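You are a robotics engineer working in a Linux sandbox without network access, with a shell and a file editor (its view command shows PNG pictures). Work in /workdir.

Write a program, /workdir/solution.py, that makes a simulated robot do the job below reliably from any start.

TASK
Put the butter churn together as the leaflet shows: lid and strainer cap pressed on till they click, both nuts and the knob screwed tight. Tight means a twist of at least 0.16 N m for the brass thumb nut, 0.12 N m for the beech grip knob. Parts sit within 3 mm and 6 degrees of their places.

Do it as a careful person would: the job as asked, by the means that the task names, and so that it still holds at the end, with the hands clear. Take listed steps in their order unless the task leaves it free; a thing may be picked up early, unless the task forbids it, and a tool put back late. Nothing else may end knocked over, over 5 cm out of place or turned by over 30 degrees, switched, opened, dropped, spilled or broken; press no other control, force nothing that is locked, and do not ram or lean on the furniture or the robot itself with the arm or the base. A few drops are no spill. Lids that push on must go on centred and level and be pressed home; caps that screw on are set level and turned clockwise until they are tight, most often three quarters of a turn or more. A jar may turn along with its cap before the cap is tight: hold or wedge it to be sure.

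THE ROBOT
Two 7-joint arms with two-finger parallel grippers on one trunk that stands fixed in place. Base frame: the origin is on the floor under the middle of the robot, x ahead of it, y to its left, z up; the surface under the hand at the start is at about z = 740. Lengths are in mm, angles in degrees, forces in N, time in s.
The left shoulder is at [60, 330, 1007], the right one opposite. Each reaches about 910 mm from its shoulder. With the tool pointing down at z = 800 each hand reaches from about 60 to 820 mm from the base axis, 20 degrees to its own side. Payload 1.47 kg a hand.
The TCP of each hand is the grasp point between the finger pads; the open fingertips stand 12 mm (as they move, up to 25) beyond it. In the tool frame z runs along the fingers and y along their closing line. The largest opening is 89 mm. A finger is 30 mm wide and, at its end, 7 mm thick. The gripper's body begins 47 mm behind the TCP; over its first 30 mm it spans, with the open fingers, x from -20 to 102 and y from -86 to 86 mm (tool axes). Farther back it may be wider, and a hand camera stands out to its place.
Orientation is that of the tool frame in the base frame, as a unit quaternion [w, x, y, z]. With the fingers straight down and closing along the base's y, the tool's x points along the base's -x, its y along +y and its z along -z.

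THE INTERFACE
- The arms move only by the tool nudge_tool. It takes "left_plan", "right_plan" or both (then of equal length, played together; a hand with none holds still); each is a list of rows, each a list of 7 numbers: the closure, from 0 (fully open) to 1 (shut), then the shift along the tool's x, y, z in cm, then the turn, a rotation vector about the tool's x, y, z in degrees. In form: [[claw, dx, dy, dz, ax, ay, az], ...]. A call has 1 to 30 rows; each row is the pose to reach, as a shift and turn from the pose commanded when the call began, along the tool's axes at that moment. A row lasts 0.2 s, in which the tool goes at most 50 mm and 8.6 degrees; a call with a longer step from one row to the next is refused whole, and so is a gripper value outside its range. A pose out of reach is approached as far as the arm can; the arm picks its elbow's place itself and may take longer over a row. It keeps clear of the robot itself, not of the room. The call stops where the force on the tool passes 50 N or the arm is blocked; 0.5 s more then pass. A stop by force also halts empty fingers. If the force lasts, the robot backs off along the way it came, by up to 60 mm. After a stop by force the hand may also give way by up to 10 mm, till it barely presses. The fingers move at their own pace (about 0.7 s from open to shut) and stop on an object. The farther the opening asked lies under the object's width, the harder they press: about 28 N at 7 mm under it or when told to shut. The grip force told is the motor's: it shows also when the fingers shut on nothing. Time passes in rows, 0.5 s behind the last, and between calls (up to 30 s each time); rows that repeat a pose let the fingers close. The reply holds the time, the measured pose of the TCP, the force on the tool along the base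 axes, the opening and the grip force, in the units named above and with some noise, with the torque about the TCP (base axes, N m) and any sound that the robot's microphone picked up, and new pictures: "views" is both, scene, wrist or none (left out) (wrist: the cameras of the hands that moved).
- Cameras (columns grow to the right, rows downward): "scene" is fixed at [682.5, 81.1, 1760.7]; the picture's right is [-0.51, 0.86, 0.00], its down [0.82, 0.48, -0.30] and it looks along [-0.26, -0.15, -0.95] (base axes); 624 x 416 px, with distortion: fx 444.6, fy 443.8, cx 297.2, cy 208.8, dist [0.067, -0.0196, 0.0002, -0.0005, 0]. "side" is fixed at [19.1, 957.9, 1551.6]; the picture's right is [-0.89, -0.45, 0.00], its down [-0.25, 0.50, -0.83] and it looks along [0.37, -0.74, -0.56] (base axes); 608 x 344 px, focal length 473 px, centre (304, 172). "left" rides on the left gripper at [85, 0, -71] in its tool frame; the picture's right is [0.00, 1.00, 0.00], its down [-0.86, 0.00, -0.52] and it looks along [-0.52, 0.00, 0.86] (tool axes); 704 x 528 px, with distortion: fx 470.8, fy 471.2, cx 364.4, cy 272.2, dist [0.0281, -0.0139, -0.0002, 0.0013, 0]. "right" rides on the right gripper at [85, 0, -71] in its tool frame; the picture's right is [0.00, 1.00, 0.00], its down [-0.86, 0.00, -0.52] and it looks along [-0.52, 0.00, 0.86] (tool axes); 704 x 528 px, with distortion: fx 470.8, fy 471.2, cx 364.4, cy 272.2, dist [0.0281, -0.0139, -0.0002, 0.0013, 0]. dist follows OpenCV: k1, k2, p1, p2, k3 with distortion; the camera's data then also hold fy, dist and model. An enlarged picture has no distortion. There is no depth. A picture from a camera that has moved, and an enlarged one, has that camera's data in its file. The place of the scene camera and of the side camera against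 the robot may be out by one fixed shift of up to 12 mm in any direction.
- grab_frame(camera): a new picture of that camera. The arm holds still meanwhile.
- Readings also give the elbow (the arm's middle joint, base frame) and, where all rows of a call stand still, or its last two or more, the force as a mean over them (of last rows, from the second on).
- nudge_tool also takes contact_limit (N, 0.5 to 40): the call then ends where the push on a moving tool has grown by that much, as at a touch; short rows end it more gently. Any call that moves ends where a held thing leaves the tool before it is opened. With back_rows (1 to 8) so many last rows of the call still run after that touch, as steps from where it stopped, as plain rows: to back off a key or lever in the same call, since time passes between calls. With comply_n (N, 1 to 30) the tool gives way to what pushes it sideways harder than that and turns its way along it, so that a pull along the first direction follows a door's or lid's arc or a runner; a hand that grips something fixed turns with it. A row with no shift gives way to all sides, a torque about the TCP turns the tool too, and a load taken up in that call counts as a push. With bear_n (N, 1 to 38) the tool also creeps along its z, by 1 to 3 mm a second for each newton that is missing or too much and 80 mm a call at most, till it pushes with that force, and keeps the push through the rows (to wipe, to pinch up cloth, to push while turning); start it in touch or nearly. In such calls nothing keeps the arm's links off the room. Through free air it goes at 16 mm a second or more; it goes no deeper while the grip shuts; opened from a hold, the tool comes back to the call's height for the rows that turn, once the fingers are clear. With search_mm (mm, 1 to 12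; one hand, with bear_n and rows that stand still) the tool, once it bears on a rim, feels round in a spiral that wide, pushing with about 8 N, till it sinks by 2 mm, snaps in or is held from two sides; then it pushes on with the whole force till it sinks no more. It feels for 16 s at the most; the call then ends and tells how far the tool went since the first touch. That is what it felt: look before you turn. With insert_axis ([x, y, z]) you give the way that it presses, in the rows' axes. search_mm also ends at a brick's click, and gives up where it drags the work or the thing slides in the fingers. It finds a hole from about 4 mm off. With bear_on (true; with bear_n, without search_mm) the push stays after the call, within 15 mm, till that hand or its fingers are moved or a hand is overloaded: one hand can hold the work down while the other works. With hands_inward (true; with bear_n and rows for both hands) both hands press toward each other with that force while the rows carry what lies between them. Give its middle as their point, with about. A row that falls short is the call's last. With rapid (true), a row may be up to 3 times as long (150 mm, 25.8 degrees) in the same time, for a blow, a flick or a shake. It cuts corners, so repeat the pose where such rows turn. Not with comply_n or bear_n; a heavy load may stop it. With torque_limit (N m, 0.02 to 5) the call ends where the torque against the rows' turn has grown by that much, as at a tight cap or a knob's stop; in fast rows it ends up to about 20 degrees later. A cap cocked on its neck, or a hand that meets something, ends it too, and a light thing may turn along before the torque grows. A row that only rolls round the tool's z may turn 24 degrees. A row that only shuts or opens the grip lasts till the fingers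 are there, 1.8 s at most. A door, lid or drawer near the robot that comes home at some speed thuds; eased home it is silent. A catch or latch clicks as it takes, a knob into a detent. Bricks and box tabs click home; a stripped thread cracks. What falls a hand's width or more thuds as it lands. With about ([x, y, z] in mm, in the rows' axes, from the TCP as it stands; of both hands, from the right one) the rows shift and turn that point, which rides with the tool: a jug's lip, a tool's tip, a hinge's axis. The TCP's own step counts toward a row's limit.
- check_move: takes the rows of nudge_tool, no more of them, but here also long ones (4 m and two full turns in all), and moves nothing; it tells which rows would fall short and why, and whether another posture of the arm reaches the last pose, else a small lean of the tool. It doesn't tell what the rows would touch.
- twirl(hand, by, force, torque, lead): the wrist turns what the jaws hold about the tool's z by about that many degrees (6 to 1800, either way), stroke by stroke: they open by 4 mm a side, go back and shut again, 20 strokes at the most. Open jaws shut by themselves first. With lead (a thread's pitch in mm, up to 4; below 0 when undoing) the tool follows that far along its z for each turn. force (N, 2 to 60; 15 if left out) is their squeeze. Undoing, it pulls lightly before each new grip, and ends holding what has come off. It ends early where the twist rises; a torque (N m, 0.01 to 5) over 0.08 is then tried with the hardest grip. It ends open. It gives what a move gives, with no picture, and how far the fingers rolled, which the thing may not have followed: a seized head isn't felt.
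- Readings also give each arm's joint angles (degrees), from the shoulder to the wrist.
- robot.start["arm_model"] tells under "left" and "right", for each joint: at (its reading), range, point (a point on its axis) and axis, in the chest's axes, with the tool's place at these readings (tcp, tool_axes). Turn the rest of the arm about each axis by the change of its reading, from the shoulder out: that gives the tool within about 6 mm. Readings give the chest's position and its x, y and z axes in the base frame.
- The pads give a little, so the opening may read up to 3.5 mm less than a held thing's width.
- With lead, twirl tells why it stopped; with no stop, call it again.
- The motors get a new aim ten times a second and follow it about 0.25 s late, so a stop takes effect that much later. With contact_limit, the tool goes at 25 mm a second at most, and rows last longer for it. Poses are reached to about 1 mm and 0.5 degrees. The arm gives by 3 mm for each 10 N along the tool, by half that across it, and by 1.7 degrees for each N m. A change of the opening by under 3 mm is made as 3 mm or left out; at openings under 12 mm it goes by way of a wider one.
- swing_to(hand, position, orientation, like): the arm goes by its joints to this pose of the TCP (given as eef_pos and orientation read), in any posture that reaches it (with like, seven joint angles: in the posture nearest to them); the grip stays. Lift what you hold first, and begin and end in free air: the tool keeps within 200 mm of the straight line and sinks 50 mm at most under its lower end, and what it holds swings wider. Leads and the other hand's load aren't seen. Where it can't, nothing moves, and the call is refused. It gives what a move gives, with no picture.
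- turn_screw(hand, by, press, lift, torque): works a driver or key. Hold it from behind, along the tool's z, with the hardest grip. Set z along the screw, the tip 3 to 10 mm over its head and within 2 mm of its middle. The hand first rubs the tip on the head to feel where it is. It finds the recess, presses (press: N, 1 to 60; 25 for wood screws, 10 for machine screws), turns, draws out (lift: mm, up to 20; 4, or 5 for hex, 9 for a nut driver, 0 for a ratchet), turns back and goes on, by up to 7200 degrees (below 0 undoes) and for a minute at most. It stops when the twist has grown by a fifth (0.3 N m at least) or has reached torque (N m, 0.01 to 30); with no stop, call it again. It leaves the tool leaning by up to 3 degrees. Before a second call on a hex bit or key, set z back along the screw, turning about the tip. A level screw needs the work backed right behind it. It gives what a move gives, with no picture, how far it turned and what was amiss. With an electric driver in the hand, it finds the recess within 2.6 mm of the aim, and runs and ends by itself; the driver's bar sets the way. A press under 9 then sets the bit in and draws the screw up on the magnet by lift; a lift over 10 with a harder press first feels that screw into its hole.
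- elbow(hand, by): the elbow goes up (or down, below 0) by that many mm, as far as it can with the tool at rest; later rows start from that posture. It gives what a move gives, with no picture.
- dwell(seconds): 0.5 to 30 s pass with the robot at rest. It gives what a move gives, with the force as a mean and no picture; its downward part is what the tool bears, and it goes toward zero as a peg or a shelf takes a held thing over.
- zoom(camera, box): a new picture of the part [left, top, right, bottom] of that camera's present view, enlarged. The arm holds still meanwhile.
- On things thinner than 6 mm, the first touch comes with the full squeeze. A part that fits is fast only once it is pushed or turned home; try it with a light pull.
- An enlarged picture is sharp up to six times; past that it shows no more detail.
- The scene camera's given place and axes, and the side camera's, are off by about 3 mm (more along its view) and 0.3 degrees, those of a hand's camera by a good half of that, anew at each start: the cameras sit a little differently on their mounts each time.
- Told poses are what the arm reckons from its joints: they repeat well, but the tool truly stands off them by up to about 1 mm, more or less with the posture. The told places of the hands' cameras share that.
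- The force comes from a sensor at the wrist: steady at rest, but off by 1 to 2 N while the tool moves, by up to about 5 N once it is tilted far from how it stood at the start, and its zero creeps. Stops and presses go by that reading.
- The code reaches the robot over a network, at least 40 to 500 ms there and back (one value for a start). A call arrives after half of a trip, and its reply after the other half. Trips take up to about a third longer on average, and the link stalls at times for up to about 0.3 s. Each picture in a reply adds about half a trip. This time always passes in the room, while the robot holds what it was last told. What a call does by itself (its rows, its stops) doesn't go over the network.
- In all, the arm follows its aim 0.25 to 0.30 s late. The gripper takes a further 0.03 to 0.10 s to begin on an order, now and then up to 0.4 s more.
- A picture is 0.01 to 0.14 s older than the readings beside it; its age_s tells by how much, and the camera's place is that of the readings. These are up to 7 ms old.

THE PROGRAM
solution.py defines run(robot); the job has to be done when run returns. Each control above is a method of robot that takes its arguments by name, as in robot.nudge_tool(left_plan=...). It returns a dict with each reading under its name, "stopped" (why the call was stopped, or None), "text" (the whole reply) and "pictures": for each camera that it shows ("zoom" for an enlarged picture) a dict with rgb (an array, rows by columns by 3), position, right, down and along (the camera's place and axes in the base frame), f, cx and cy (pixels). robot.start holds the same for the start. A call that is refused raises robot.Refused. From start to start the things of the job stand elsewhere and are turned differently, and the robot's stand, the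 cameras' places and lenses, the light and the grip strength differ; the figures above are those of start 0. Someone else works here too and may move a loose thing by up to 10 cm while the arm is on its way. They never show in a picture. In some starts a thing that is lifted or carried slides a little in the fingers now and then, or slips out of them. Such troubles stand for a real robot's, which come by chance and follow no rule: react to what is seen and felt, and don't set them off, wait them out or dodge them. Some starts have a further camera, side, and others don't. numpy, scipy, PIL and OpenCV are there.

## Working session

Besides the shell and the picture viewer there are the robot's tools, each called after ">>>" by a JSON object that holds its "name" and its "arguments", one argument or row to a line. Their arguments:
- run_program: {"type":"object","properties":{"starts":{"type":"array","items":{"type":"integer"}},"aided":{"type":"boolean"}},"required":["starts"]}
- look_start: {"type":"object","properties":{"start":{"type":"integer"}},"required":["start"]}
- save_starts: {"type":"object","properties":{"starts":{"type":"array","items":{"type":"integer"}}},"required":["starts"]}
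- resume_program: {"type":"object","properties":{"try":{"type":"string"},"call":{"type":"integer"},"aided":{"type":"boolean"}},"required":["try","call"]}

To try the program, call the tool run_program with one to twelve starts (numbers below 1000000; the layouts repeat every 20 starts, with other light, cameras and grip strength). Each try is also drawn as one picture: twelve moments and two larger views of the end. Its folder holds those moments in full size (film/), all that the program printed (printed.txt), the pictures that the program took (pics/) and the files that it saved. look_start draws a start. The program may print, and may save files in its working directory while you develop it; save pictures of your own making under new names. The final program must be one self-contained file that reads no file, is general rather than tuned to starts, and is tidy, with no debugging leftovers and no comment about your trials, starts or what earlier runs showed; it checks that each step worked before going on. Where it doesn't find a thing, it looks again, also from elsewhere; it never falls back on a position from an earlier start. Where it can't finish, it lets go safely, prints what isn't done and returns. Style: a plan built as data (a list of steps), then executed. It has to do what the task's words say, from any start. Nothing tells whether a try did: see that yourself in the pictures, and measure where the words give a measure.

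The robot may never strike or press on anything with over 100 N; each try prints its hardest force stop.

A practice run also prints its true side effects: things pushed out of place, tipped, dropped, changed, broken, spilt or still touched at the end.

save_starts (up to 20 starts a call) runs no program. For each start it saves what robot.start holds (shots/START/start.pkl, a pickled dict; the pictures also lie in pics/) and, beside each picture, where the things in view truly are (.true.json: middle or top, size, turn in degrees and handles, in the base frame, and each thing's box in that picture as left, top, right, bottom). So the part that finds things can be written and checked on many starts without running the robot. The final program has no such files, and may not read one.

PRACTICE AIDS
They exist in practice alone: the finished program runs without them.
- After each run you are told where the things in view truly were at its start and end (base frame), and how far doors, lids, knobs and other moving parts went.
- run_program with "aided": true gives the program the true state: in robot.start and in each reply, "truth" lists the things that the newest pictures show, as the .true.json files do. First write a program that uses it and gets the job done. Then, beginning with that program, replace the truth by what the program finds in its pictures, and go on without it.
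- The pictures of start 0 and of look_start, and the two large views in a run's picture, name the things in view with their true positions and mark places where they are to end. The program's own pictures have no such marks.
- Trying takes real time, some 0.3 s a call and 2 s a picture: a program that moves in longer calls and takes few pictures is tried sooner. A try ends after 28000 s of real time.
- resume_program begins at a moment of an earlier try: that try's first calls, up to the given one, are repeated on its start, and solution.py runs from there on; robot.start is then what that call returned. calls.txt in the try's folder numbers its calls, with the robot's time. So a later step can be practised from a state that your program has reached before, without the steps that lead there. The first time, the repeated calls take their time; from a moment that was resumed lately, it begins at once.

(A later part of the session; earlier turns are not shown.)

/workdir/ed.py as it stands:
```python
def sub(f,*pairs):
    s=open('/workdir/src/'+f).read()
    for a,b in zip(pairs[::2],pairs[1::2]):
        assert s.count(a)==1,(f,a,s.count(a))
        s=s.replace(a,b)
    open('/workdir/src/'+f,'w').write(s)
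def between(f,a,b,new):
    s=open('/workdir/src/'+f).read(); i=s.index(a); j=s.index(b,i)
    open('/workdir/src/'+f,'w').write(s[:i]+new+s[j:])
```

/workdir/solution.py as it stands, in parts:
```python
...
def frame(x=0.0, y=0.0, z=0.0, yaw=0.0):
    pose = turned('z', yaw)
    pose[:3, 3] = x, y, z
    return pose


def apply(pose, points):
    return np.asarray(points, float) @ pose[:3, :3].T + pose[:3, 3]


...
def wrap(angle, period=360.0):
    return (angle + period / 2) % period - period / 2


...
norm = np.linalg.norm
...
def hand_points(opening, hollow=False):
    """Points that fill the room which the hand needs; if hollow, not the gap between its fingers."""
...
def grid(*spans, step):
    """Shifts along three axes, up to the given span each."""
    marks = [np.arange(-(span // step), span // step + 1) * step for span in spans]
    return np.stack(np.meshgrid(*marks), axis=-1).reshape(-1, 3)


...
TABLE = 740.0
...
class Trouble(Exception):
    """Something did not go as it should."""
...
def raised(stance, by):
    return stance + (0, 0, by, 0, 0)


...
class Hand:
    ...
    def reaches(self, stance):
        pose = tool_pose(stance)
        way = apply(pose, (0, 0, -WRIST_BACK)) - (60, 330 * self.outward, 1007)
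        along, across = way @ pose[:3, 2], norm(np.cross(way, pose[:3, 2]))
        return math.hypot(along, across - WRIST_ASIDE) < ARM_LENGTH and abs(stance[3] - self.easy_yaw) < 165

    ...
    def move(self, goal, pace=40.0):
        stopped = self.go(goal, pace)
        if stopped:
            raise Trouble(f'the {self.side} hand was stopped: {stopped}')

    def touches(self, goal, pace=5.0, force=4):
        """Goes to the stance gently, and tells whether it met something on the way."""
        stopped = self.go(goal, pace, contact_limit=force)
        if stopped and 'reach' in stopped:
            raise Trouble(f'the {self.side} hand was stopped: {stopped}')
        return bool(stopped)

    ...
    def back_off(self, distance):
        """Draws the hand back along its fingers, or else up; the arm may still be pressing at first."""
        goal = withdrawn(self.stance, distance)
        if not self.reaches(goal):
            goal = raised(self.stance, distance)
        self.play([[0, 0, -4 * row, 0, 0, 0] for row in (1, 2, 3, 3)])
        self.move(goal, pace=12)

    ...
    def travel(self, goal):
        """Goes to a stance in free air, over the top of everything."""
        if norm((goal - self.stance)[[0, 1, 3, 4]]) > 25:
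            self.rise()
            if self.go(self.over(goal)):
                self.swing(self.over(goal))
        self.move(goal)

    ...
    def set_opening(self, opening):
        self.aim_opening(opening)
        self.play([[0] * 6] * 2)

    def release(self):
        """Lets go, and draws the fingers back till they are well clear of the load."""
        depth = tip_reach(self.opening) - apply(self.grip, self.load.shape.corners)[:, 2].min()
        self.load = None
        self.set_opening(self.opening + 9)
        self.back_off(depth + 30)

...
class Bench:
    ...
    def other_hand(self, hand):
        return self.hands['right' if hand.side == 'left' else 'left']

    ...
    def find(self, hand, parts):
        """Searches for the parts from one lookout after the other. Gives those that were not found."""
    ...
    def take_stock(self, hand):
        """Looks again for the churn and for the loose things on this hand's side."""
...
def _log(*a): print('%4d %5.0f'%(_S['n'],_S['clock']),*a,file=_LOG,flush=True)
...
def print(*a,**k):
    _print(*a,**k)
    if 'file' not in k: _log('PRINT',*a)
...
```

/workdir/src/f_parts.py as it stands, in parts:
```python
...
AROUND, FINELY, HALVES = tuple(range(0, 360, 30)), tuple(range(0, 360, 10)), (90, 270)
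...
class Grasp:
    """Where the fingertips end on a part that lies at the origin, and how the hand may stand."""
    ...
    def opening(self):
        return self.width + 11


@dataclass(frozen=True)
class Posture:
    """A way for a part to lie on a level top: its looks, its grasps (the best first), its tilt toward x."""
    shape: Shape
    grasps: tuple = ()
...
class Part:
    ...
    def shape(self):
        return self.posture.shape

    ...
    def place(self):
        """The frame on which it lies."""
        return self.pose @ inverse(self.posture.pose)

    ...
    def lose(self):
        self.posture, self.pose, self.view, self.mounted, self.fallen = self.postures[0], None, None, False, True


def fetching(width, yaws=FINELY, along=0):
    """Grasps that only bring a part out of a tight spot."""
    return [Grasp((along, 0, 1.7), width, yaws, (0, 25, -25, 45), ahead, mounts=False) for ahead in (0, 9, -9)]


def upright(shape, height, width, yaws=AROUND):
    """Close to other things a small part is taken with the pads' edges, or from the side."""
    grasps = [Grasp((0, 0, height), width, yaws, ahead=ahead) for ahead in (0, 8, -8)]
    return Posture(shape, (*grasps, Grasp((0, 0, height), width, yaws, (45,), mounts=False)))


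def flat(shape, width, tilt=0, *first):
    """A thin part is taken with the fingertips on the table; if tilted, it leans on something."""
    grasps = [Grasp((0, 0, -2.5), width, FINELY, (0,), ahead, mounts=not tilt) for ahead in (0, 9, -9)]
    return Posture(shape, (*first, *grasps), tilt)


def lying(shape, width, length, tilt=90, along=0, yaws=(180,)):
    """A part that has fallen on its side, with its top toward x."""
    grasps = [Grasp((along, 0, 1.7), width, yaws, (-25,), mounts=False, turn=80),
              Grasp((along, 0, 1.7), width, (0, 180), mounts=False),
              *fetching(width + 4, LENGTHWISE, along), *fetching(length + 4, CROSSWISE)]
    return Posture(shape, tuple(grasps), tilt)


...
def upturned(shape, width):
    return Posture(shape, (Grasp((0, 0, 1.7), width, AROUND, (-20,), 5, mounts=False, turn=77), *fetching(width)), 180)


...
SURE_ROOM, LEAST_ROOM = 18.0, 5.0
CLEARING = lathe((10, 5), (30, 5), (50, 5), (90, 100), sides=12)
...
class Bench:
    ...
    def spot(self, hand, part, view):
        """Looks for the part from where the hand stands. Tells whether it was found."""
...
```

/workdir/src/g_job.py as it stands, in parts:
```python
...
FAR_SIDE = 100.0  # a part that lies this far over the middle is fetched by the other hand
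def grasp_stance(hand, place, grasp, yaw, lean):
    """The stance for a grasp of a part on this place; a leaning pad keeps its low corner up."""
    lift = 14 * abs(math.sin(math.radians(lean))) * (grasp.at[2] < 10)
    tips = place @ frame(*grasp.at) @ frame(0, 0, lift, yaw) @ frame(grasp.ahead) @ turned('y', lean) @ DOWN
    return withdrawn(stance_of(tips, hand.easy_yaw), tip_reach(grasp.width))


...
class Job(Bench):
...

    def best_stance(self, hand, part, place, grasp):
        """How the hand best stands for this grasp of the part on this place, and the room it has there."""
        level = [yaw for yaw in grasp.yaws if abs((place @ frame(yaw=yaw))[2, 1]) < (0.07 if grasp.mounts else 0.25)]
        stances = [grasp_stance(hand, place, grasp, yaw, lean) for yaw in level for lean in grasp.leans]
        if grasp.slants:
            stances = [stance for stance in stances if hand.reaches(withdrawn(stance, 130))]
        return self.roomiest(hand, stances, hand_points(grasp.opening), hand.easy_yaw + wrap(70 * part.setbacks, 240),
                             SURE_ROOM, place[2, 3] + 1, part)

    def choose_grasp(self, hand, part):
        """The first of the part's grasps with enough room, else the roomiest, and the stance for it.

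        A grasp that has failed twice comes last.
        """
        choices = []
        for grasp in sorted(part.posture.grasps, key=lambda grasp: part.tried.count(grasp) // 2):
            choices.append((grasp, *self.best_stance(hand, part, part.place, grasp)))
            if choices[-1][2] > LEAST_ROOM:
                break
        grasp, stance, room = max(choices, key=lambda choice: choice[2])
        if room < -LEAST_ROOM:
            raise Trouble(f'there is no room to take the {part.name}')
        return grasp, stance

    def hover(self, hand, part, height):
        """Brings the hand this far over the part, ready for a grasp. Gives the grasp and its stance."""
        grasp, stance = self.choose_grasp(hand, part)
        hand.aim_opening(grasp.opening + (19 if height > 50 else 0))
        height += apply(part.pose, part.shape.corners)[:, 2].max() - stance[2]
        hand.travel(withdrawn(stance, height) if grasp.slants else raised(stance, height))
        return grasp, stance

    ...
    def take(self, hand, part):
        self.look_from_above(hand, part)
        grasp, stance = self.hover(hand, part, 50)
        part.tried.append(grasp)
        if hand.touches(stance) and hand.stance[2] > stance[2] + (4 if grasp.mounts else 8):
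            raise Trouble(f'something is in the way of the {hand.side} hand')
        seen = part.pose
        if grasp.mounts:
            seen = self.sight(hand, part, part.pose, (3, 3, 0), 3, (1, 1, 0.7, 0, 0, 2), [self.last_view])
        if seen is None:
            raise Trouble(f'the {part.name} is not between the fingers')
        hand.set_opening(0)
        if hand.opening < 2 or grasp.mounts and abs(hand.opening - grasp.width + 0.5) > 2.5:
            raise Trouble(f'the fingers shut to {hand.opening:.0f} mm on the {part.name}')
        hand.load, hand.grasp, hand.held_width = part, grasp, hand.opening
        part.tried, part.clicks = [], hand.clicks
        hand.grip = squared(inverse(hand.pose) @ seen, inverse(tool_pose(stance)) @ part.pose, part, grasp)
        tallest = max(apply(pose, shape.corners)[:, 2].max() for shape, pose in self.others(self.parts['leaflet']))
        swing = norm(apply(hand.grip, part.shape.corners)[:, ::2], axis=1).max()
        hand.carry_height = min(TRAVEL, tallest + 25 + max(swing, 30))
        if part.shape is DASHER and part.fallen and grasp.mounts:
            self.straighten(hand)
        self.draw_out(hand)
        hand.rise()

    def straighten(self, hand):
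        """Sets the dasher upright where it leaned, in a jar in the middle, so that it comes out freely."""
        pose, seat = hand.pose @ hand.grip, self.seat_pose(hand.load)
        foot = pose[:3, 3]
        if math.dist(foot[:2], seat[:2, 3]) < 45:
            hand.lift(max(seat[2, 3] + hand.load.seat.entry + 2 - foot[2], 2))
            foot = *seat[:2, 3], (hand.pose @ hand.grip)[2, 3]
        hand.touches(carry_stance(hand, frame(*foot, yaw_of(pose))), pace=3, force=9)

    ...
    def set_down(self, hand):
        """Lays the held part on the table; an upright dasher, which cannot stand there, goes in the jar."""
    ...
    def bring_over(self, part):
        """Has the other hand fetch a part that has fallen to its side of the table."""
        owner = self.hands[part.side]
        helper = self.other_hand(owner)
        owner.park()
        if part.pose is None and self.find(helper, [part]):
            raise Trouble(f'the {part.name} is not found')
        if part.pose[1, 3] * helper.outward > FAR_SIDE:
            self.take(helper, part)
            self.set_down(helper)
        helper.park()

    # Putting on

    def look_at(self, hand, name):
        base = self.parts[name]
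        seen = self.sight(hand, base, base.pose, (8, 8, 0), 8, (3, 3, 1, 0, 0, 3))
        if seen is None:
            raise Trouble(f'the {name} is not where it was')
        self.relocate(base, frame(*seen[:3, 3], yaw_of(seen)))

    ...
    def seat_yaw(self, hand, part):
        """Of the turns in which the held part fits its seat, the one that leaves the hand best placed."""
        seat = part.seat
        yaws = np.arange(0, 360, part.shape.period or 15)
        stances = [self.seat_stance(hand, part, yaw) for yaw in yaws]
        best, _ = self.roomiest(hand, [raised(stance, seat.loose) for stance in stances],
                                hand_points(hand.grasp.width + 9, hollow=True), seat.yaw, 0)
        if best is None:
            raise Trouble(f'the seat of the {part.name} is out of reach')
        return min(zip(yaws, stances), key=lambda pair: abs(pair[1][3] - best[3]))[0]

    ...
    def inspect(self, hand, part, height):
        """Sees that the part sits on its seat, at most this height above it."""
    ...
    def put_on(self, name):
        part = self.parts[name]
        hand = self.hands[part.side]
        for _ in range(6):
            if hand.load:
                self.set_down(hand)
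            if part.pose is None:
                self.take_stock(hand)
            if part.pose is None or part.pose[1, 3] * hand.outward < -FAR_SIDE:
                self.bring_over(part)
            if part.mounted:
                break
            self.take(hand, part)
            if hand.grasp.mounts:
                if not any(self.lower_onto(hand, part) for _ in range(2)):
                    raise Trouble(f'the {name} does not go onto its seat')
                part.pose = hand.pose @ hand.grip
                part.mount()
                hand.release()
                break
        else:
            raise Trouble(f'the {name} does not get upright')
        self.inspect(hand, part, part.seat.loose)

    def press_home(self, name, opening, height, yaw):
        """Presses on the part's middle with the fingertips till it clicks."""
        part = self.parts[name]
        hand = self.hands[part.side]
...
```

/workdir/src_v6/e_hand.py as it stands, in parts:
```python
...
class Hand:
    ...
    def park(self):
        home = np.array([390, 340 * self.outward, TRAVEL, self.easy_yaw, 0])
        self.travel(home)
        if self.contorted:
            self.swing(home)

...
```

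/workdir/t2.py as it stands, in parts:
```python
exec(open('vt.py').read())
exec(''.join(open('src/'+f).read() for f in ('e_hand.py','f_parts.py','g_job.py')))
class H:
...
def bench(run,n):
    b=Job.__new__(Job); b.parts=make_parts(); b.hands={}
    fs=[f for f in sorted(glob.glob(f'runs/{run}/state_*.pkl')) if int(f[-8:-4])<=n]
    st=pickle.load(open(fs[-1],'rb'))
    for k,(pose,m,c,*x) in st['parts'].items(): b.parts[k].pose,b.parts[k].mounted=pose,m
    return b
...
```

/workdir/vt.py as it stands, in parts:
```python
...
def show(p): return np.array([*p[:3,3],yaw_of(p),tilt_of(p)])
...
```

```bash
cd /workdir && python3 - <<'E'
from ed import *
sub('f_parts.py',"""        return self.width + 11
""","""        return self.width + 11

    @property
    def drags(self):
        \"\"\"Whether the fingertips only bear on the part's top, to slide it out of a tight spot.\"\"\"
        return self.width == 0
""",
"""def fetching(""","""def small_posture(shape, grasps, tilt=0):
    \"\"\"Where there is no room for these grasps, a small part is dragged.\"\"\"
    top = 0, 0, apply(Posture(shape, (), tilt).pose, shape.corners)[:, 2].max()
    drags = [Grasp(top, 0, FINELY, leans, ahead, mounts=False)
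             for leans, ahead in (((0,), 0), ((0,), 9), ((0, 25, 45), -9))]
    return Posture(shape, (*grasps, *drags), tilt)


def fetching(""",
"return Posture(shape, (*grasps, Grasp((0, 0, height), width, yaws, (45,), mounts=False)))",
"return small_posture(shape, (*grasps, Grasp((0, 0, height), width, yaws, (45,), mounts=False)))",
"return Posture(shape, (*first, *grasps), tilt)","return small_posture(shape, (*first, *grasps), tilt)",
"""    return Posture(shape, tuple(grasps), tilt)
""","""    return small_posture(shape, grasps, tilt)
""",
"""    return Posture(shape, (Grasp((0, 0, 1.7), width, AROUND, (-20,), 5, mounts=False, turn=77), *fetching(width)), 180)
""","""    turning = Grasp((0, 0, 1.7), width, AROUND, (-20,), 5, mounts=False, turn=77)
    return small_posture(shape, (turning, *fetching(width)), 180)
""")
sub('g_job.py',"* (grasp.at[2] < 10)","* (grasp.at[2] < 10 or grasp.drags)",
"""        part.tried.append(grasp)
""","""        part.tried.append(grasp)
        if grasp.drags:
            self.drag_clear(hand, part, stance)
            return
""",
"""    def straighten(self""","""    def drag_clear(self, hand, part, stance):
        \"\"\"Sets the fingertips on the part and slides it to where there is more room.\"\"\"
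        if hand.touches(raised(stance, 10)) or not hand.touches(raised(stance, -6), pace=1.5):
            raise Trouble(f'the {part.name} is not under the fingers')
        own = np.vstack([apply(part.pose, part.shape.corners), apply(hand.pose, hand_points(hand.opening))])
        shift = max((apply(frame(yaw=yaw), (30, 0, 0)) for yaw in AROUND), key=lambda shift: sum(
            self.room(own + share * shift, part.place[2, 3] + 1, part) for share in (0.3, 0.6, 1)))
        hand.move(raised(hand.stance, -2))
        hand.touches(hand.stance + (*shift[:2], 0, 0, 0), pace=3, force=9)
        hand.back_off(40)
        part.pose, part.view, part.fallen = frame(*shift) @ part.pose, None, True

    def straighten(self""",
"            if hand.grasp.mounts:\n                if not any","            if hand.load and hand.grasp.mounts:\n                if not any",
"""            self.take(helper, part)
            self.set_down(helper)
""","""            self.take(helper, part)
        if helper.load:
            self.set_down(helper)
""")
between('g_job.py','''        """The first of the part's grasps with enough room''','''    def hover(''','''        """The first of the part's grasps with enough room, else the roomiest, and the stance for it.

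        Each failure of a grasp counts against its room.
        """
        choices = []
        for grasp in part.posture.grasps:
            stance, room = self.best_stance(hand, part, part.place, grasp)
            if room > -LEAST_ROOM:
                choices.append((room - 7 * part.tried.count(grasp), grasp, stance))
                if choices[-1][0] > LEAST_ROOM:
                    break
        if not choices:
            raise Trouble(f'there is no room to take the {part.name}')
        return max(choices, key=lambda choice: choice[0])[1:]

''')
E
grep -h "choose" runs/0{45,59,60,61}_*/log.txt | grep "tilt 0 " | sed -E 's/.*choose ([a-z ]+) tilt 0 (\[[^]]*\]).*/\1 \2/' | grep -v "\[18.0\]" | sort | uniq -c | sort -k1 -n -r | awk '{$1=""; print}' | sort -t'[' -k2 -n | head -20
cat > /tmp/t9.py <<'E'
__name__='x'; exec(open('t2.py').read())
for run,n,name,pose in [('063_start302',397,'second nut',frame(502,-35,740)),('063_start304',181,'washer',frame(484.9,-11.3,886.1,90))]:
    b=bench(run,n); part=b.parts[name]; part.lose(); part.pose=pose; h=H(None,part.side); print(show(b.parts['jar'].pose))
    for g in part.posture.grasps: t=time.time(); print(g.width,g.leans,g.ahead,b.best_stance(h,part,part.place,g),round(time.time()-t,1))
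E
python3 /tmp/t9.py;./build.sh fast runs/063_start304/state_0181.pkl && echo "del PLAN[1:]" >> solution.py
```

```text
 crank wheel [0.8, 18.0]
 crank wheel [1.4, 18.0]
 washer [8.1]
 crank wheel [9.0]
 washer [9.1]
 washer [9.2]
 crank wheel [9.6]
 crank wheel [9.8]
 bearing bar [11.3]
 bearing bar [11.5]
 pinion [13.0]
 pinion [14.3]
 washer [14.4]
 washer [14.5]
 washer [14.7]
 bearing bar [14.8]
 bearing bar [15.1]
 crank wheel [15.5]
 bearing bar [15.9]
 washer [16.3]
[510.83  36.32 740.66   2.8    0.21]
23 (0, 15, -15, 25, -25) 0 (array([ 502.  ,  -35.  ,  768.96, -270.  ,    0.  ]), np.float64(-9.796025957257484)) 4.5
23 (0, 15, -15, 25, -25) 8 (array([ 502.  ,  -33.46,  771.73, -270.  ,  -15.  ]), np.float64(-9.088054793894337)) 5.0
23 (0, 15, -15, 25, -25) -8 (array([ 502.  ,  -43.  ,  768.96, -270.  ,    0.  ]), np.float64(-9.774647189464986)) 3.9
23 (45,) 0 (array([ 493.18,  -50.28,  771.55, -120.  ,   45.  ]), np.float64(-9.296446893814348)) 0.7
0 (0,) 0 (array([ 502. ,  -35. ,  782.3, -260. ,    0. ]), np.float64(-10.971365185588695)) 0.4
0 (0,) 9 (array([ 500.44,  -26.14,  782.3 , -260.  ,    0.  ]), np.float64(-19.948935171797835)) 0.4
0 (0, 25, 45) -9 (array([ 505.08,  -43.46,  782.3 , -250.  ,    0.  ]), np.float64(-9.787184793423194)) 4.3
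[482.2   14.97 739.97  -2.12   0.  ]
23 (0,) 0 (array([ 484.9 ,  -11.3 ,  908.56, -160.  ,    0.  ]), np.float64(-8.19752824169045)) 0.1
23 (0,) 0 (array([ 484.9 ,  -11.3 ,  908.56, -120.  ,    0.  ]), np.float64(-5.776113949665145)) 0.5
23 (0,) 9 (array([ 484.9 ,   -2.3 ,  908.56, -270.  ,    0.  ]), np.float64(-1.1746312274588107)) 0.4
23 (0,) -9 (array([484.9 ,  -2.3 , 908.56, -90.  ,   0.  ]), np.float64(-1.1746312274588107)) 0.5
0 (0,) 0 (array([ 484.9 ,  -11.3 ,  914.15, -110.  ,    0.  ]), np.float64(-4.548161332983028)) 0.4
0 (0,) 9 (array([ 484.9 ,   -2.3 ,  914.15, -270.  ,    0.  ]), np.float64(-1.192423736630309)) 0.4
0 (0, 25, 45) -9 (array([ 486.46,   -2.44,  914.15, -100.  ,    0.  ]), np.float64(-1.327153441190461)) 4.4
```

>>> {"name": "resume_program", "arguments": {
  "try": "063_start304",
  "call": 181,
  "aided": true
}}

```text
start 304: the program ran to its end; ended at 3455 s after 1596 calls; force stops 0; side effects: none; picture: runs/067_start304/film.png
truly, at the start (base frame, mm): glass churn jar middle [481.0, 15.0, 811.0], turned -92.0 degrees; beech dasher middle [383.0, 223.0, 828.0], turned -80.0 degrees; brass washer middle [607.0, -257.0, 755.0], turned -105.0 degrees; brass pinion middle [456.0, -95.0, 748.0], turned -99.0 degrees; crank wheel middle [565.0, -127.0, 795.0], turned -112.0 degrees; red bearing bar middle [388.0, -164.0, 749.0], turned 15.0 degrees; red churn lid middle [625.0, 304.0, 786.0], turned -90.0 degrees; brass thumb nut middle [465.0, -250.0, 748.0], turned -98.0 degrees; brass thumb nut middle [399.0, -326.0, 748.0], turned -115.0 degrees; white strainer cap middle [505.0, 296.0, 748.0], turned -119.0 degrees; beech grip knob middle [406.0, 329.0, 768.0], turned -86.0 degrees; dasher block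 middle [383.0, 223.0, 753.0], turned -100.0 degrees; washer rest middle [607.0, -257.0, 747.0], turned -105.0 degrees
truly, at the end (base frame, mm): glass churn jar middle [481.0, 15.0, 811.0], turned -92.0 degrees; beech dasher middle [481.0, 15.0, 830.0], turned -91.0 degrees; brass washer middle [484.0, -7.0, 893.0], turned 9.0 degrees; brass pinion middle [456.0, -95.0, 748.0], turned -99.0 degrees; crank wheel middle [565.0, -127.0, 795.0], turned -112.0 degrees; red bearing bar middle [388.0, -164.0, 749.0], turned 15.0 degrees; red churn lid middle [481.0, 10.0, 917.0], turned -92.0 degrees; brass thumb nut middle [465.0, -250.0, 748.0], turned -98.0 degrees; brass thumb nut middle [399.0, -326.0, 748.0], turned -115.0 degrees; white strainer cap middle [505.0, 296.0, 748.0], turned -119.0 degrees; beech grip knob middle [406.0, 329.0, 768.0], turned -86.0 degrees; dasher block middle [383.0, 222.0, 753.0], turned -100.0 degrees; washer rest middle [607.0, -257.0, 747.0], turned -105.0 degrees
Trouble: the washer cannot be made out from above.
Trouble: the washer is not under the fingers.
Trouble: the washer cannot be made out from above.
Trouble: the washer cannot be made out from above.
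Trouble: the washer cannot be made out from above.
Trouble: the washer cannot be made out from above.
Trouble: the washer cannot be made out from above.
Trouble: the washer cannot be made out from above.
Trouble: the washer cannot be made out from above.
Trouble: the washer cannot be made out from above.
Not done: put on: washer.
```

```bash
cd /workdir && ./lg 067_start304 200 | grep -iE "washer|SHORT|right " | grep -v "none.* 0\.[0-4][0-9] 0\.[0-4][0-9] " | head -30 | cut -c1-200;  ./lg 066_start304 200 | grep -iE "washer|right " | grep -v "none.* 0\.[0-4][0-9] 0\.[0-4][0-9] " | head -16 | cut -c1-200
```

```text
 182 342 STEP put_on ('washer',)
 182 342 choose washer tilt 0 [-8.3, -2.3, -2.8, -2.8, -2.2, -1.3, -1.4] [486.2 1.2 914.3 -269.6 -0. ]
 186 361 none washer 0.29 0.65 [486.3 -7.8 886.2 90.4 0. ] 
 199 371 MISS washer 0.32 [482.8 14.2 888.4 -91.8 0.2] TRUE [484. -7. 890. 9. 173.]
 210 401 MISS washer 0.00 [482.9 14.2 884.7 -91.8 0.4] TRUE [484. -7. 890. 9. 173.]
 214 401 none washer 0.70 0.71 [459.9 -246.8 740. -0. 0. ] 
 215 401 none washer 0.74 0.71 [390.3 -326.6 740. 0. 0. ] 
 219 418 MISS washer 0.00 [482.9 14.2 884.7 -91.8 0.4] TRUE [484. -7. 890. 9. 173.]
 221 418 none washer 0.69 0.66 [394.6 -325.9 740. -0.1 0. ] 
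 230 441 MISS washer 0.35 [483. 14.2 887.7 -91.8 0.4] TRUE [484. -7. 890. 9. 173.]
 232 441 found washer 0.69 0.60 [486.6 -8.2 885.9 -0.1 0. ] TRUE [484. -7. 890. 9. 173.]
 232 441 choose washer tilt 0 [-2.6, -2.6, -2.2, -2.2, -2.8, -1.3, -1.3] [488.1 0.7 913.9 -280.1 0. ]
 269 491 MISS washer 0.00 [482.9 14.2 884.7 -91.8 0.4] TRUE [484. -7. 890. 9. 173.]
 273 491 none washer 0.60 0.50 [384.5 -323.1 740. -0. 0. ] 
 274 491 none washer 0.66 0.65 [453.7 -243.5 740. 0. 0. ] 
 288 536 MISS washer 0.00 [482.9 14.2 884.7 -91.8 0.4] TRUE [484. -7. 890. 9. 173.]
 294 536 none washer 0.63 0.67 [389. -326.7 740. 0. 0. ] 
 299 566 MISS washer 0.27 [481.2 14.9 888.7 -91.3 0.6] TRUE [484. -7. 890. 9. 173.]
 301 566 found washer 0.69 0.59 [486.3 -7.8 885.8 0.3 0. ] TRUE [484. -7. 890. 9. 173.]
 301 566 choose washer tilt 0 [-2.6, -2.6, -2.2, -2.2, -2.6, -1.5, -1.6] [484.7 1. 913.9 -259.7 0. ]
 305 602 PRINT Trouble: the washer cannot be made out from above.
 314 619 right swing_to ['hand', 'position', 'orientation', 'like'] [] [390.2 -340.1 1085.5 -160.1 0.2] F [-0.4 -0.6 0.8] w 38.8 J [37. -34. -28. 124. -15. 87. -5.]
 326 627 MISS washer 0.25 [481.3 14.6 889. -91.2 0.6] TRUE [484. -7. 890. 9. 173.]
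 328 627 found washer 0.70 0.59 [486.4 -8. 885.9 0.1 0. ] TRUE [484. -7. 890. 9. 173.]
 328 627 STEP put_on ('washer',)
 328 627 choose washer tilt 0 [-2.6, -2.6, -2.7, -2.3, -2.5, -1.5, -1.5] [484.8 0.8 914. -79.9 0. ]
 331 660 found washer 0.65 0.70 0.70 0.70 0.70 0.62 0.54 0.54 0.56 0.53 [485.5 -11.9 885.9 0.5 0. ] TRUE [484. -7. 890. 9. 173.]
 331 660 choose washer tilt 0 [-5.3, -5.3, -0.8, -0.8, -4.6, -0.8, -0.8] [485.4 -2.9 914. -89.5 0. ]
 333 673 right ['contact_limit'] touch[] [486. -2.2 935.3 -89.5 -0. ] F [-0.2 -0.4 0.7] w 10.9 J [78. 20. -46. 104. 16. 63. -64.]
 333 673 PRINT Trouble: the washer is not under the fingers.
 182 342 STEP put_on ('washer',)
 182 342 choose washer tilt 0 [-8.3, -2.3, -2.8, -2.8] [486.3 -7.8 908.7 -89.6 0. ]
 185 350 found washer 0.73 0.68 [484.6 -11.2 886.2 90.1 0. ] TRUE [484. -7. 890. 9. 173.]
 185 350 choose washer tilt 0 [-8.3, -5.7, -1.4, -1.4] [484.6 -2.2 908.6 -269.9 -0. ]
 191 369 right ['contact_limit'] touch[] [483.8 -2.1 911. -269.8 -0.2] F [-0.5 0. 1. ] w 34.0 J [68. 18. -33. 107. 11. 58. 120.]
 192 369 sight washer 0.73 [484.6 -11.3 886.1 90. 0. ] TRUE [484. -7. 890. 9. 173.]
 193 371 PRINT Trouble: the fingers shut to 26 mm on the washer.
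 207 386 none washer 0.63 0.45 [484.6 -11.2 886.2 90.1 0. ] 
 225 417 none washer 0.68 0.69 [460.1 -245.6 740. -0. 0. ] 
 226 417 none washer 0.72 0.70 [390.3 -325.9 740. 0. 0. ] 
 235 436 none washer 0.70 0.65 [393. -326.2 740. 149.9 0. ] 
 241 459 found washer 0.66 0.61 [484.1 -7.9 886.1 90.3 0. ] TRUE [482. -7. 890. 12. 173.]
 241 459 STEP put_on ('washer',)
 241 459 choose washer tilt 0 [-8.4, -2.5, -2.2, -2.2] [487.1 0.6 908.6 -289.7 -0. ]
 245 475 none washer 0.45 0.74 0.46 [484.1 -7.9 886.1 90.3 0. ] 
 277 489 MISS washer 0.00 [482.8 14.2 884.8 -91.6 0.4] TRUE [482. -7. 890. 12. 173.]
```

```bash
cd /workdir && python3 - <<'E'
from ed import *
between('f_parts.py','def small_posture(','def fetching(','')
between('g_job.py','    def drag_clear(','    def straighten(','')
sub('f_parts.py',"""

    @property
    def drags(self):
        \"\"\"Whether the fingertips only bear on the part's top, to slide it out of a tight spot.\"\"\"
        return self.width == 0
""","\n",
"return small_posture(shape, (*grasps, Grasp((0, 0, height), width, yaws, (45,), mounts=False)))",
"return Posture(shape, (*grasps, Grasp((0, 0, height), width, yaws, (45,), mounts=False)))",
"return small_posture(shape, (*first, *grasps), tilt)","return Posture(shape, (*first, *grasps), tilt)",
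"    return small_posture(shape, grasps, tilt)\n","    return Posture(shape, tuple(grasps), tilt)\n",
"small_posture(shape, (turning","Posture(shape, (turning")
sub('g_job.py',"* (grasp.at[2] < 10 or grasp.drags)","* (grasp.at[2] < 10)",
"""        if grasp.drags:
            self.drag_clear(hand, part, stance)
            return
""","",
"            if hand.load and hand.grasp.mounts:\n","            if hand.grasp.mounts:\n",
"""            self.take(helper, part)
        if helper.load:
            self.set_down(helper)
""","""            self.take(helper, part)
            self.set_down(helper)
""",
"Each failure of a grasp counts against its room.","Repeated failures of a grasp count against its room.",
"room - 7 * part.tried.count(grasp)","room - 14 * (part.tried.count(grasp) // 2)")
E
diff -r src_v6 src
cat > exp23.py <<'E'

# test: lay parts on the far side / knob upside down
_PUT={'washer':(430,230),'first nut':(600,330),'strainer cap':(400,-330),'bearing bar':(640,200)}
_lo=Job.lower_onto
def _lo2(self,hand,part):
    if part.name in _PUT:
        xy=_PUT.pop(part.name)
        st=hand.stance; low=apply(hand.pose@hand.grip,part.shape.corners)[:,2].min()
        spots=sorted(grid(80,80,0,step=20)+(*xy,TABLE),key=lambda s:(-self.room(CLEARING+s),math.dist(s[:2],xy)))
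        goal=next(g for s in spots for yaw in (90,60,120,30,0) for g in [np.array([*s[:2],st[2]-low+TABLE+3,yaw*hand.outward,st[4]])] if hand.reaches(raised(g,150)))
        hand.travel(raised(goal,30)); hand.touches(goal); hand.release(); hand.load=part; hand.set_opening(0); hand.rise if 0 else None
        _log('INJECT',part.name,goal)
        raise Trouble(f'the {part.name} slipped out of the fingers')
    return _lo(self,hand,part)
Job.lower_onto=_lo2
E
./build.sh fast; cat exp23.py >> solution.py; python3 -m py_compile solution.py
```

```text
diff -r src_v6/c_models.py src/c_models.py
45a46
> UPTURNED_KNOB = Shape(KNOB.pieces, [circle(3.4, -0.2, sides=24)])
diff -r src_v6/f_parts.py src/f_parts.py
76a77,83
>     @property
>     def possible_postures(self):
>         return self.postures if self.fallen else [self.posture]
> 
>     def mount(self):
>         self.view, self.mounted, self.fallen = None, True, False
> 
137c144,145
<     return Posture(shape, (Grasp((0, 0, 1.7), width, AROUND, (-20,), 5, mounts=False, turn=77), *fetching(width)), 180)
---
>     turning = Grasp((0, 0, 1.7), width, AROUND, (-20,), 5, mounts=False, turn=77)
>     return Posture(shape, (turning, *fetching(width)), 180)
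159c167
<         Part('knob', 'left', [upright(KNOB, 31, 30), lying(KNOB, 30, 56, 80, 12)],
---
>         Part('knob', 'left', [upright(KNOB, 31, 30), upturned(UPTURNED_KNOB, 30), lying(KNOB, 30, 56, 80, 12)],
242,243c250,253
<         if pose is not None and earlier and fit(part.shape, pose, [view], slack, others)[1] < part.shape.share / 2:
<             return None  # only the earlier pictures show it there
---
>         if pose is not None and earlier:
>             in_sight = view.extent(part.shape, pose, self.others(part)) > view.extent(part.shape, pose) / 2
>             if in_sight and fit(part.shape, pose, [view], slack, others)[1] < part.shape.share / 2:
>                 return None  # only the earlier pictures show it there
271c281
<         for posture in part.postures if part.fallen else [part.posture]:
---
>         for posture in part.possible_postures:
293,295c303,306
<         for posture in part.postures if part.fallen else [part.posture]:
<             shape = FROM_AFAR.get(posture.shape, posture.shape)
<             count = 36 if posture.sprawls else 12
---
>         looks = {(FROM_AFAR.get(posture.shape, posture.shape), posture.tilt, posture.spin): posture
>                  for posture in part.possible_postures}
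>         for (shape, tilt, _), posture in looks.items():
>             count = 36 if posture.sprawls else 24 if tilt % 180 else 12
310c321
<         likely = list(self.likely_places(hand, part, view, (560, 0, height), (300, 540), 8))
---
>         likely = list(self.likely_places(hand, part, view, (560, 0, height), (300, 590), 8))
357,358c368,369
<             elif part.fallen and self.has_seat(part):
<                 part.mounted = self.sits(part, part.seat.loose, 8)
---
>             elif part.fallen and self.has_seat(part) and self.sits(part, part.seat.loose, 8):
>                 part.mount()
diff -r src_v6/g_job.py src/g_job.py
5a6
> FAR_SIDE = 100.0  # a part that lies this far over the middle is fetched by the other hand
47c48
<         A grasp that has failed twice comes last.
---
>         Repeated failures of a grasp count against its room.
50,55c51,57
<         for grasp in sorted(part.posture.grasps, key=lambda grasp: part.tried.count(grasp) // 2):
<             choices.append((grasp, *self.best_stance(hand, part, part.place, grasp)))
<             if choices[-1][2] > LEAST_ROOM:
<                 break
<         grasp, stance, room = max(choices, key=lambda choice: choice[2])
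<         if room < -LEAST_ROOM:
---
>         for grasp in part.posture.grasps:
>             stance, room = self.best_stance(hand, part, part.place, grasp)
>             if room > -LEAST_ROOM:
>                 choices.append((room - 14 * (part.tried.count(grasp) // 2), grasp, stance))
>                 if choices[-1][0] > LEAST_ROOM:
>                     break
>         if not choices:
57c59
<         return grasp, stance
---
>         return max(choices, key=lambda choice: choice[0])[1:]
166a169
>         owner = self.hands[part.side]
169c172
<         spots = sorted(grid(120, 200, 0, step=20) + (500, 240 * hand.outward, TABLE),
---
>         spots = sorted(grid(120, 200, 0, step=20) + (500, 240 * owner.outward, TABLE),
179c182
<                     and self.best_stance(hand, part, place, posture.grasps[0])[1] >= enough):
---
>                     and self.best_stance(owner, part, place, posture.grasps[0])[1] >= enough):
199a203,214
>     def bring_over(self, part):
>         """Has the other hand fetch a part that has fallen to its side of the table."""
>         owner = self.hands[part.side]
>         helper = self.other_hand(owner)
>         owner.park()
>         if part.pose is None and self.find(helper, [part]):
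>             raise Trouble(f'the {part.name} is not found')
>         if part.pose[1, 3] * helper.outward > FAR_SIDE:
>             self.take(helper, part)
>             self.set_down(helper)
>         helper.park()
> 
337,338c352,353
<             if part.pose is None:
<                 raise Trouble(f'the {name} is not found')
---
>             if part.pose is None or part.pose[1, 3] * hand.outward < -FAR_SIDE:
>                 self.bring_over(part)
345c360,361
<                 part.pose, part.mounted = hand.pose @ hand.grip, True
---
>                 part.pose = hand.pose @ hand.grip
>                 part.mount()
413a430
>         other = self.other_hand(hand)
418c435,437
<                 self.other_hand(hand).park()
---
>                 if other.load:
>                     self.set_down(other)
>                 other.park()
```

>>> {"name": "run_program", "arguments": {
  "starts": [1,4],
  "aided": true
}}

```text
start 1: the program ran to its end; ended at 2536 s after 1331 calls; force stops 0; side effects: none; picture: runs/068_start1/film.png
truly, at the start (base frame, mm): glass churn jar middle [523.0, 17.0, 811.0], turned -96.0 degrees; beech dasher middle [462.0, 158.0, 828.0], turned -48.0 degrees; brass washer middle [533.0, -271.0, 755.0], turned -84.0 degrees; brass pinion middle [439.0, -171.0, 748.0], turned -114.0 degrees; crank wheel middle [526.0, -146.0, 795.0], turned -94.0 degrees; red bearing bar middle [376.0, -124.0, 749.0], turned 33.0 degrees; red churn lid middle [628.0, 283.0, 786.0], turned -89.0 degrees; brass thumb nut middle [586.0, -245.0, 748.0], turned -108.0 degrees; brass thumb nut middle [526.0, -330.0, 748.0], turned -101.0 degrees; white strainer cap middle [378.0, 260.0, 748.0], turned -63.0 degrees; beech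 grip knob middle [510.0, 333.0, 768.0], turned -97.0 degrees; dasher block middle [462.0, 158.0, 753.0], turned -68.0 degrees; washer rest middle [533.0, -271.0, 747.0], turned -84.0 degrees; leaflet middle [765.0, -37.0, 873.0], turned -91.0 degrees
truly, at the end (base frame, mm): glass churn jar middle [523.0, 17.0, 811.0], turned -96.0 degrees; beech dasher middle [522.0, 17.0, 830.0], turned 2.0 degrees; brass pinion middle [439.0, -171.0, 748.0], turned -114.0 degrees; crank wheel middle [526.0, -146.0, 795.0], turned -94.0 degrees; red bearing bar middle [376.0, -124.0, 749.0], turned 33.0 degrees; red churn lid middle [523.0, 12.0, 917.0], turned -88.0 degrees; brass thumb nut middle [586.0, -245.0, 748.0], turned -108.0 degrees; brass thumb nut middle [526.0, -330.0, 748.0], turned -101.0 degrees; white strainer cap middle [378.0, 260.0, 748.0], turned -63.0 degrees; beech grip knob middle [510.0, 333.0, 768.0], turned -97.0 degrees; washer rest middle [533.0, -271.0, 747.0], turned -84.0 degrees; dasher block middle [462.0, 159.0, 753.0], turned -68.0 degrees
Trouble: the washer slipped out of the fingers.
Trouble: swing_to was refused: it found no way there; nothing moved.
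Trouble: the left hand was stopped: stopped in row 3 (left hand): the arm was blocked (hand on the other arm); the commanded pose is now the measured one.
Trouble: the washer slipped out of the fingers.
Trouble: the washer slipped out of the fingers.
Trouble: the washer is not found.
Trouble: the washer is not found.
Trouble: the washer is not found.
Trouble: the washer is not found.
Trouble: the washer is not found.
Not done: put on: washer.
Not done: put on: pinion.
Not done: put on: crank wheel.
Not done: put on: bearing bar.
Not done: put on: first nut.
Not done: put on: second nut.
Not done: put on: strainer cap.
Not done: press home: strainer cap.
Not done: put on: knob.

start 4: the program ran to its end; ended at 353 s after 208 calls; force stops 0; side effects: ch washer is still touched; picture: runs/068_start4/film.png
truly, at the start (base frame, mm): glass churn jar middle [481.0, 15.0, 811.0], turned -92.0 degrees; beech dasher middle [383.0, 223.0, 828.0], turned -80.0 degrees; brass washer middle [607.0, -257.0, 755.0], turned -105.0 degrees; brass pinion middle [456.0, -95.0, 748.0], turned -99.0 degrees; crank wheel middle [565.0, -127.0, 795.0], turned -112.0 degrees; red bearing bar middle [388.0, -164.0, 749.0], turned 15.0 degrees; red churn lid middle [625.0, 304.0, 786.0], turned -90.0 degrees; brass thumb nut middle [465.0, -250.0, 748.0], turned -98.0 degrees; brass thumb nut middle [399.0, -326.0, 748.0], turned -115.0 degrees; white strainer cap middle [505.0, 296.0, 748.0], turned -119.0 degrees; beech grip knob middle [406.0, 329.0, 768.0], turned -86.0 degrees; dasher block middle [383.0, 223.0, 753.0], turned -100.0 degrees; washer rest middle [607.0, -257.0, 747.0], turned -105.0 degrees
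truly, at the end (base frame, mm): glass churn jar middle [481.0, 15.0, 811.0], turned -92.0 degrees; beech dasher middle [481.0, 15.0, 830.0], turned -91.0 degrees; brass washer middle [396.0, -250.0, 983.0], turned -171.0 degrees; brass pinion middle [456.0, -95.0, 748.0], turned -99.0 degrees; crank wheel middle [565.0, -127.0, 795.0], turned -112.0 degrees; red bearing bar middle [388.0, -164.0, 749.0], turned 15.0 degrees; red churn lid middle [481.0, 10.0, 917.0], turned -92.0 degrees; brass thumb nut middle [465.0, -250.0, 748.0], turned -98.0 degrees; brass thumb nut middle [399.0, -326.0, 748.0], turned -115.0 degrees; white strainer cap middle [505.0, 296.0, 748.0], turned -119.0 degrees; beech grip knob middle [406.0, 329.0, 768.0], turned -86.0 degrees; washer rest middle [607.0, -257.0, 747.0], turned -105.0 degrees
Trouble: the washer slipped out of the fingers.
Trouble: swing_to was refused: it found no way there; nothing moved.
Trouble: swing_to was refused: it found no way there; nothing moved.
Trouble: the left hand was stopped: the pose is out of reach.
Trouble: the left hand was stopped: the pose is out of reach.
Trouble: the left hand was stopped: the pose is out of reach.
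Trouble: the left hand was stopped: the pose is out of reach.
Trouble: the left hand was stopped: the pose is out of reach.
Trouble: the left hand was stopped: the pose is out of reach.
Trouble: the left hand was stopped: the pose is out of reach.
Trouble: the left hand was stopped: the pose is out of reach.
Trouble: the left hand was stopped: the pose is out of reach.
Trouble: the left hand was stopped: the pose is out of reach.
Not done: put on: washer.
Not done: put on: pinion.
Not done: put on: crank wheel.
Not done: put on: bearing bar.
Not done: put on: first nut.
Not done: put on: second nut.
Not done: put on: strainer cap.
Not done: press home: strainer cap.
Not done: put on: knob.
```

```bash
cd /workdir && for r in 068_start1 068_start4; do ./lg $r 420 | awk '$1>=110' | grep -vE "none |MISS|touch\[\]" | sed -E "s/\(row[^)]*\(1 is at the shoulder\)/(/; s/hand out of reach, approached as far as the arm can//; s/clock:.*//" | cut -c1-260 | head -32; echo; done
```

```text
 112 195 sight washer 0.81 [532.7 -271.3 753.3 96.3 0. ] TRUE [533. -271. 754. -84. 0.]
 113 197 took washer w 23.2 drawn [0. 0. 0.]
 122 216 INJECT washer [350. 150. 764.8 -90. 0.5]
 122 216 PRINT Trouble: the washer slipped out of the fingers.
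 132 231 found lid 0.54 [521.5 17.8 870.8 -87.4 0.4] TRUE [522.8 17.5 870. -88. 0. ]
 133 231 found crank wheel 0.81 [525.4 -133.9 740.4 -93.7 0. ] TRUE [526.8 -134.5 740. -94. 0. ]
 134 231 found bearing bar 0.89 [373.3 -123.7 740.3 32.9 0. ] TRUE [376. -124. 740. 33. 0.]
 135 231 found rest 0.82 [531.3 -271. 740.7 96.3 0. ] TRUE [533. -271. 740. -84. 0.]
 136 231 found pinion 0.81 [437.3 -171.4 740.2 -23.4 0. ] TRUE [439. -171. 740. -114. 0.]
 137 231 found first nut 0.84 [584.6 -244.8 740.3 -0.2 0. ] TRUE [586. -245. 740. -108. 0.]
 138 231 found second nut 0.87 [524.4 -330.2 740.1 -0.2 0. ] TRUE [526. -330. 740. -101. 0.]
 141 231 found washer 0.72 0.41 [346.9 151.9 740.1 0.1 0. ] TRUE [350. 151. 740. 0. 0.]
 141 231 STEP put_on ('washer',)
 143 250 choose washer tilt 0 [18.0] [346.9 151.9 762.5 250.1 0. ]
 146 256 found washer 0.68 0.72 0.72 0.72 0.72 0.43 [349.6 150.6 739.7 0.5 0. ] TRUE [350. 151. 740. 0. 0.]
 146 256 choose washer tilt 0 [18.0] [349.6 150.6 762.2 250.5 0. ]
 149 261 sight washer 0.71 [349.6 150.6 740.2 0.5 0. ] TRUE [350. 151. 740. 0. 0.]
 150 264 took washer w 22.0 drawn [0. 0. 0.]
 152 268 free_spot (([380. , -239.2, 764.4, 90. , -0.3]), 0, ([380. , -240. , 740. , -159.9, 0. ]))
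 154 275 SHORT left goal [380. -239.2 1017.1 90. -0.3] at [391.6 -230.6 1014. 91.6 1.8] J [50. 39. 16. 56. -9. 85. -25.] 
 155 276 left [] ['left : row 1 (row 1: the arm would meet the other arm; short by 6.0 mm and 1.0 degrees)'] [389.8 -233.2 1014.9 92.1 1.2] F [10.1 31.5 -5. ] w 22.0 J [51. 40. 16. 54. -9. 86. -24.]
 155 276 PRINT Trouble: swing_to was refused: it found no way there; nothing moved.
 155 276 free_spot (([380. , -239.2, 764.4, 90. , -0.3]), 0, ([380. , -240. , 740. , -159.9, 0. ]))
 156 278 left [] ['left : row 3 (row 3: the arm would meet the other arm; short by 25.0 mm and 0.0 degrees)'] [372.8 -240.8 938.5 88.2 -1.6] F [1.7 1. 3.2] w 22.0 J [52. 40. 16. 65. -12. 76. -24.]
 156 278 SHORT left goal [380. -239.2 794.4 90. -0.3] at [372.8 -240.8 938.5 88.2 -1.6] J [52. 40. 16. 65. -12. 76. -24.] 
 163 292 SHORT left goal [378.8 -240. 1025. 90. -0.4] at [375.4 -230.3 1003.4 90.3 -5.6] J [56. 47. 13. 42. -11. 97. -26.] 
 164 293 left [] the arm was blocked (hand on t [] [378. -238.3 996.4 89.2 -2.2] F [-0.3 1.6 -2.5] w 31.2 J [54. 44. 14. 49. -10. 90. -26.]
 164 293 PRINT Trouble: the left hand was stopped: the arm was blocked (hand on the other arm); the commanded pose is now the measured one.
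 168 302 SHORT left goal [390. 340. 1085. 160. 0.] at [381.1 340.9 1070.9 161.5 0.5] J [15. -32. -14. 128. -5. 83. -15.] 
 181 311 found crank wheel 0.81 [528. -134.1 740.3 -94.4 0. ] TRUE [526.8 -134.5 740. -94. 0. ]
 182 311 found bearing bar 0.81 [376.4 -124.3 740.2 33.1 0. ] TRUE [376. -124. 740. 33. 0.]
 183 311 found rest 0.75 [533.7 -271.4 741. 96.3 0. ] TRUE [533. -271. 740. -84. 0.]

 111 197 STEP put_on ('washer',)
 111 197 choose washer tilt 0 [18.0] [609.7 -258.1 776.7 -175.2 0. ]
 114 202 sight washer 0.83 [608.1 -257. 754. 74.8 0. ] TRUE [607. -257. 754. -105. 0.]
 114 202 choose washer tilt 0 [18.0] [608.1 -257. 776.5 -175.2 0. ]
 117 206 sight washer 0.85 [607.8 -257. 753.4 74.9 0. ] TRUE [607. -257. 754. -105. 0.]
 118 208 took washer w 22.0 drawn [0. 0. 0.]
 127 226 INJECT washer [490. 190. 765.6 -90. -0.1]
 127 226 PRINT Trouble: the washer slipped out of the fingers.
 137 240 found lid 0.61 [482.8 15.1 871.1 -91.9 0.4] TRUE [481.2 15.5 870. -92. 0. ]
 138 240 found crank wheel 0.85 [570.8 -115.7 740. -112. 0. ] TRUE [569.3 -116.3 740. -112. 0. ]
 139 240 found bearing bar 0.93 [389.5 -163.3 739.8 15.3 0. ] TRUE [388. -164. 740. 15. 0.]
 140 240 found rest 0.82 [608.7 -257.6 740.5 75.1 0. ] TRUE [607. -257. 740. -105. 0.]
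 141 240 found pinion 0.86 [457.7 -95.1 740.1 -9.2 0. ] TRUE [456. -95. 740. -99. 0.]
 142 240 found first nut 0.86 [399.7 -326.2 740. -0.5 0. ] TRUE [399. -326. 740. -115. 0.]
 143 240 found second nut 0.88 [466.2 -249.8 740.1 -0.1 0. ] TRUE [465. -250. 740. -98. 0.]
 177 294 found washer 0.55 0.49 [491.3 189.2 739.9 -0.2 0. ] TRUE [489. 189. 740. -18. 0.]
 177 294 STEP put_on ('washer',)
 179 312 choose washer tilt 0 [18.0] [491.3 189.2 762.4 249.8 0. ]
 182 318 found washer 0.71 0.56 0.56 0.56 0.56 0.45 [490.5 190.1 739.7 -0.5 0. ] TRUE [489. 189. 740. -18. 0.]
 182 318 choose washer tilt 0 [18.0] [490.5 190.1 762.2 249.5 0. ]
 185 323 sight washer 0.72 [490.6 190.3 740.6 -0.5 0. ] TRUE [489. 189. 740. -18. 0.]
 186 325 took washer w 23.1 drawn [0. 0. 0.]
 188 329 free_spot (([380. , -259.9, 764.4, 90. , -0.1]), 0, ([380. , -260. , 740. , -159.9, 0. ]))
 189 334 left [] ['left : row 21 (row 21: the arm would meet the other arm; short by 15.0 mm and 5.0 degrees)'] [396.7 -239.4 990.4 98. 0.8] F [10.8 11.9 -0.9] w 23.1 J [46. 44. 27. 53. -17. 86. -16.]
 189 334 SHORT left goal [380. -259.9 987.9 90. -0.1] at [396.7 -239.4 990.4 98. 0.8] J [46. 44. 27. 53. -17. 86. -16.] 
 190 335 left [] ['left : row 1 (row 1: the arm would meet the other arm; short by 12.0 mm and 4.0 degrees)'] [396.9 -239.9 990.1 97.8 1.1] F [11.5 12.1 -0.6] w 23.1 J [46. 44. 27. 53. -17. 86. -16.]
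 190 335 PRINT Trouble: swing_to was refused: it found no way there; nothing moved.
 191 337 SHORT left goal [396.9 -239.9 1017.9 97.8 1.1] at [396. -235.5 1005.6 98.4 -1.7] J [49. 48. 25. 42. -18. 94. -16.] 
 192 338 free_spot (([380. , -259.9, 764.4, 90. , -0.1]), 0, ([380. , -260. , 740. , -159.9, 0. ]))
 193 339 left [] ['left : row 1 (row 1: the arm would meet the other arm; short by 9.0 mm and 2.0 degrees)'] [397.6 -246.4 1018.2 96.7 2.8] F [18.1 14.8 -3.8] w 23.1 J [47. 45. 26. 47. -17. 89. -17.]
 193 339 PRINT Trouble: swing_to was refused: it found no way there; nothing moved.
 193 339 free_spot (([380. , -259.9, 764.4, 90. , -0.1]), 0, ([380. , -260. , 740. , -159.9, 0. ]))
```

```bash
cd /workdir && python3 - <<'E'
from ed import *
between('g_job.py','    def bring_over(','    # Putting on','')
sub('g_job.py',"        owner = self.hands[part.side]\n","","(500, 240 * owner.outward, TABLE)","(500, 240 * hand.outward, TABLE)",
"self.best_stance(owner, part","self.best_stance(hand, part",
"""            if part.pose is None:
                self.take_stock(hand)
            if part.pose is None or part.pose[1, 3] * hand.outward < -FAR_SIDE:
                self.bring_over(part)
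""","""            hand = self.hand_for(part)
""",
"""        self.inspect(hand, part, part.seat.loose)

    def press_home""","""        self.inspect(hand, part, part.seat.loose)
        if hand.side != part.side:
            hand.park()

    def press_home""",
"""    def best_stance(""","""    def hand_for(self, part):
        \"\"\"The hand that is to take the part: its own, unless it has fallen far to the other side.\"\"\"
        hand = self.hands[part.side]
        other = self.other_hand(hand)
        if part.pose is None:
            other.park()
            self.take_stock(hand)
        if part.pose is None:
            hand.park()
            if self.find(other, [part]):
                raise Trouble(f'the {part.name} is not found')
        if part.pose[1, 3] * other.outward > FAR_SIDE:
            hand, other = other, hand
        other.park()
        return hand

    def best_stance(""",
"""                                hand_points(hand.grasp.width + 9, hollow=True), seat.yaw, 0)""",
"""                                hand_points(hand.grasp.width + 9, hollow=True),
                                hand.easy_yaw + wrap(seat.yaw - hand.easy_yaw), 0)""",
"is fetched by the other hand","is left to the other hand")
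sub('e_hand.py',"""        self.travel(home)
        if self.contorted:""","""        if norm(home - self.stance) > 5:
            self.travel(home)
        if self.contorted:""")
E
./build.sh fast; cat exp23.py >> solution.py; python3 -m py_compile solution.py
```

```text
(no output)
```

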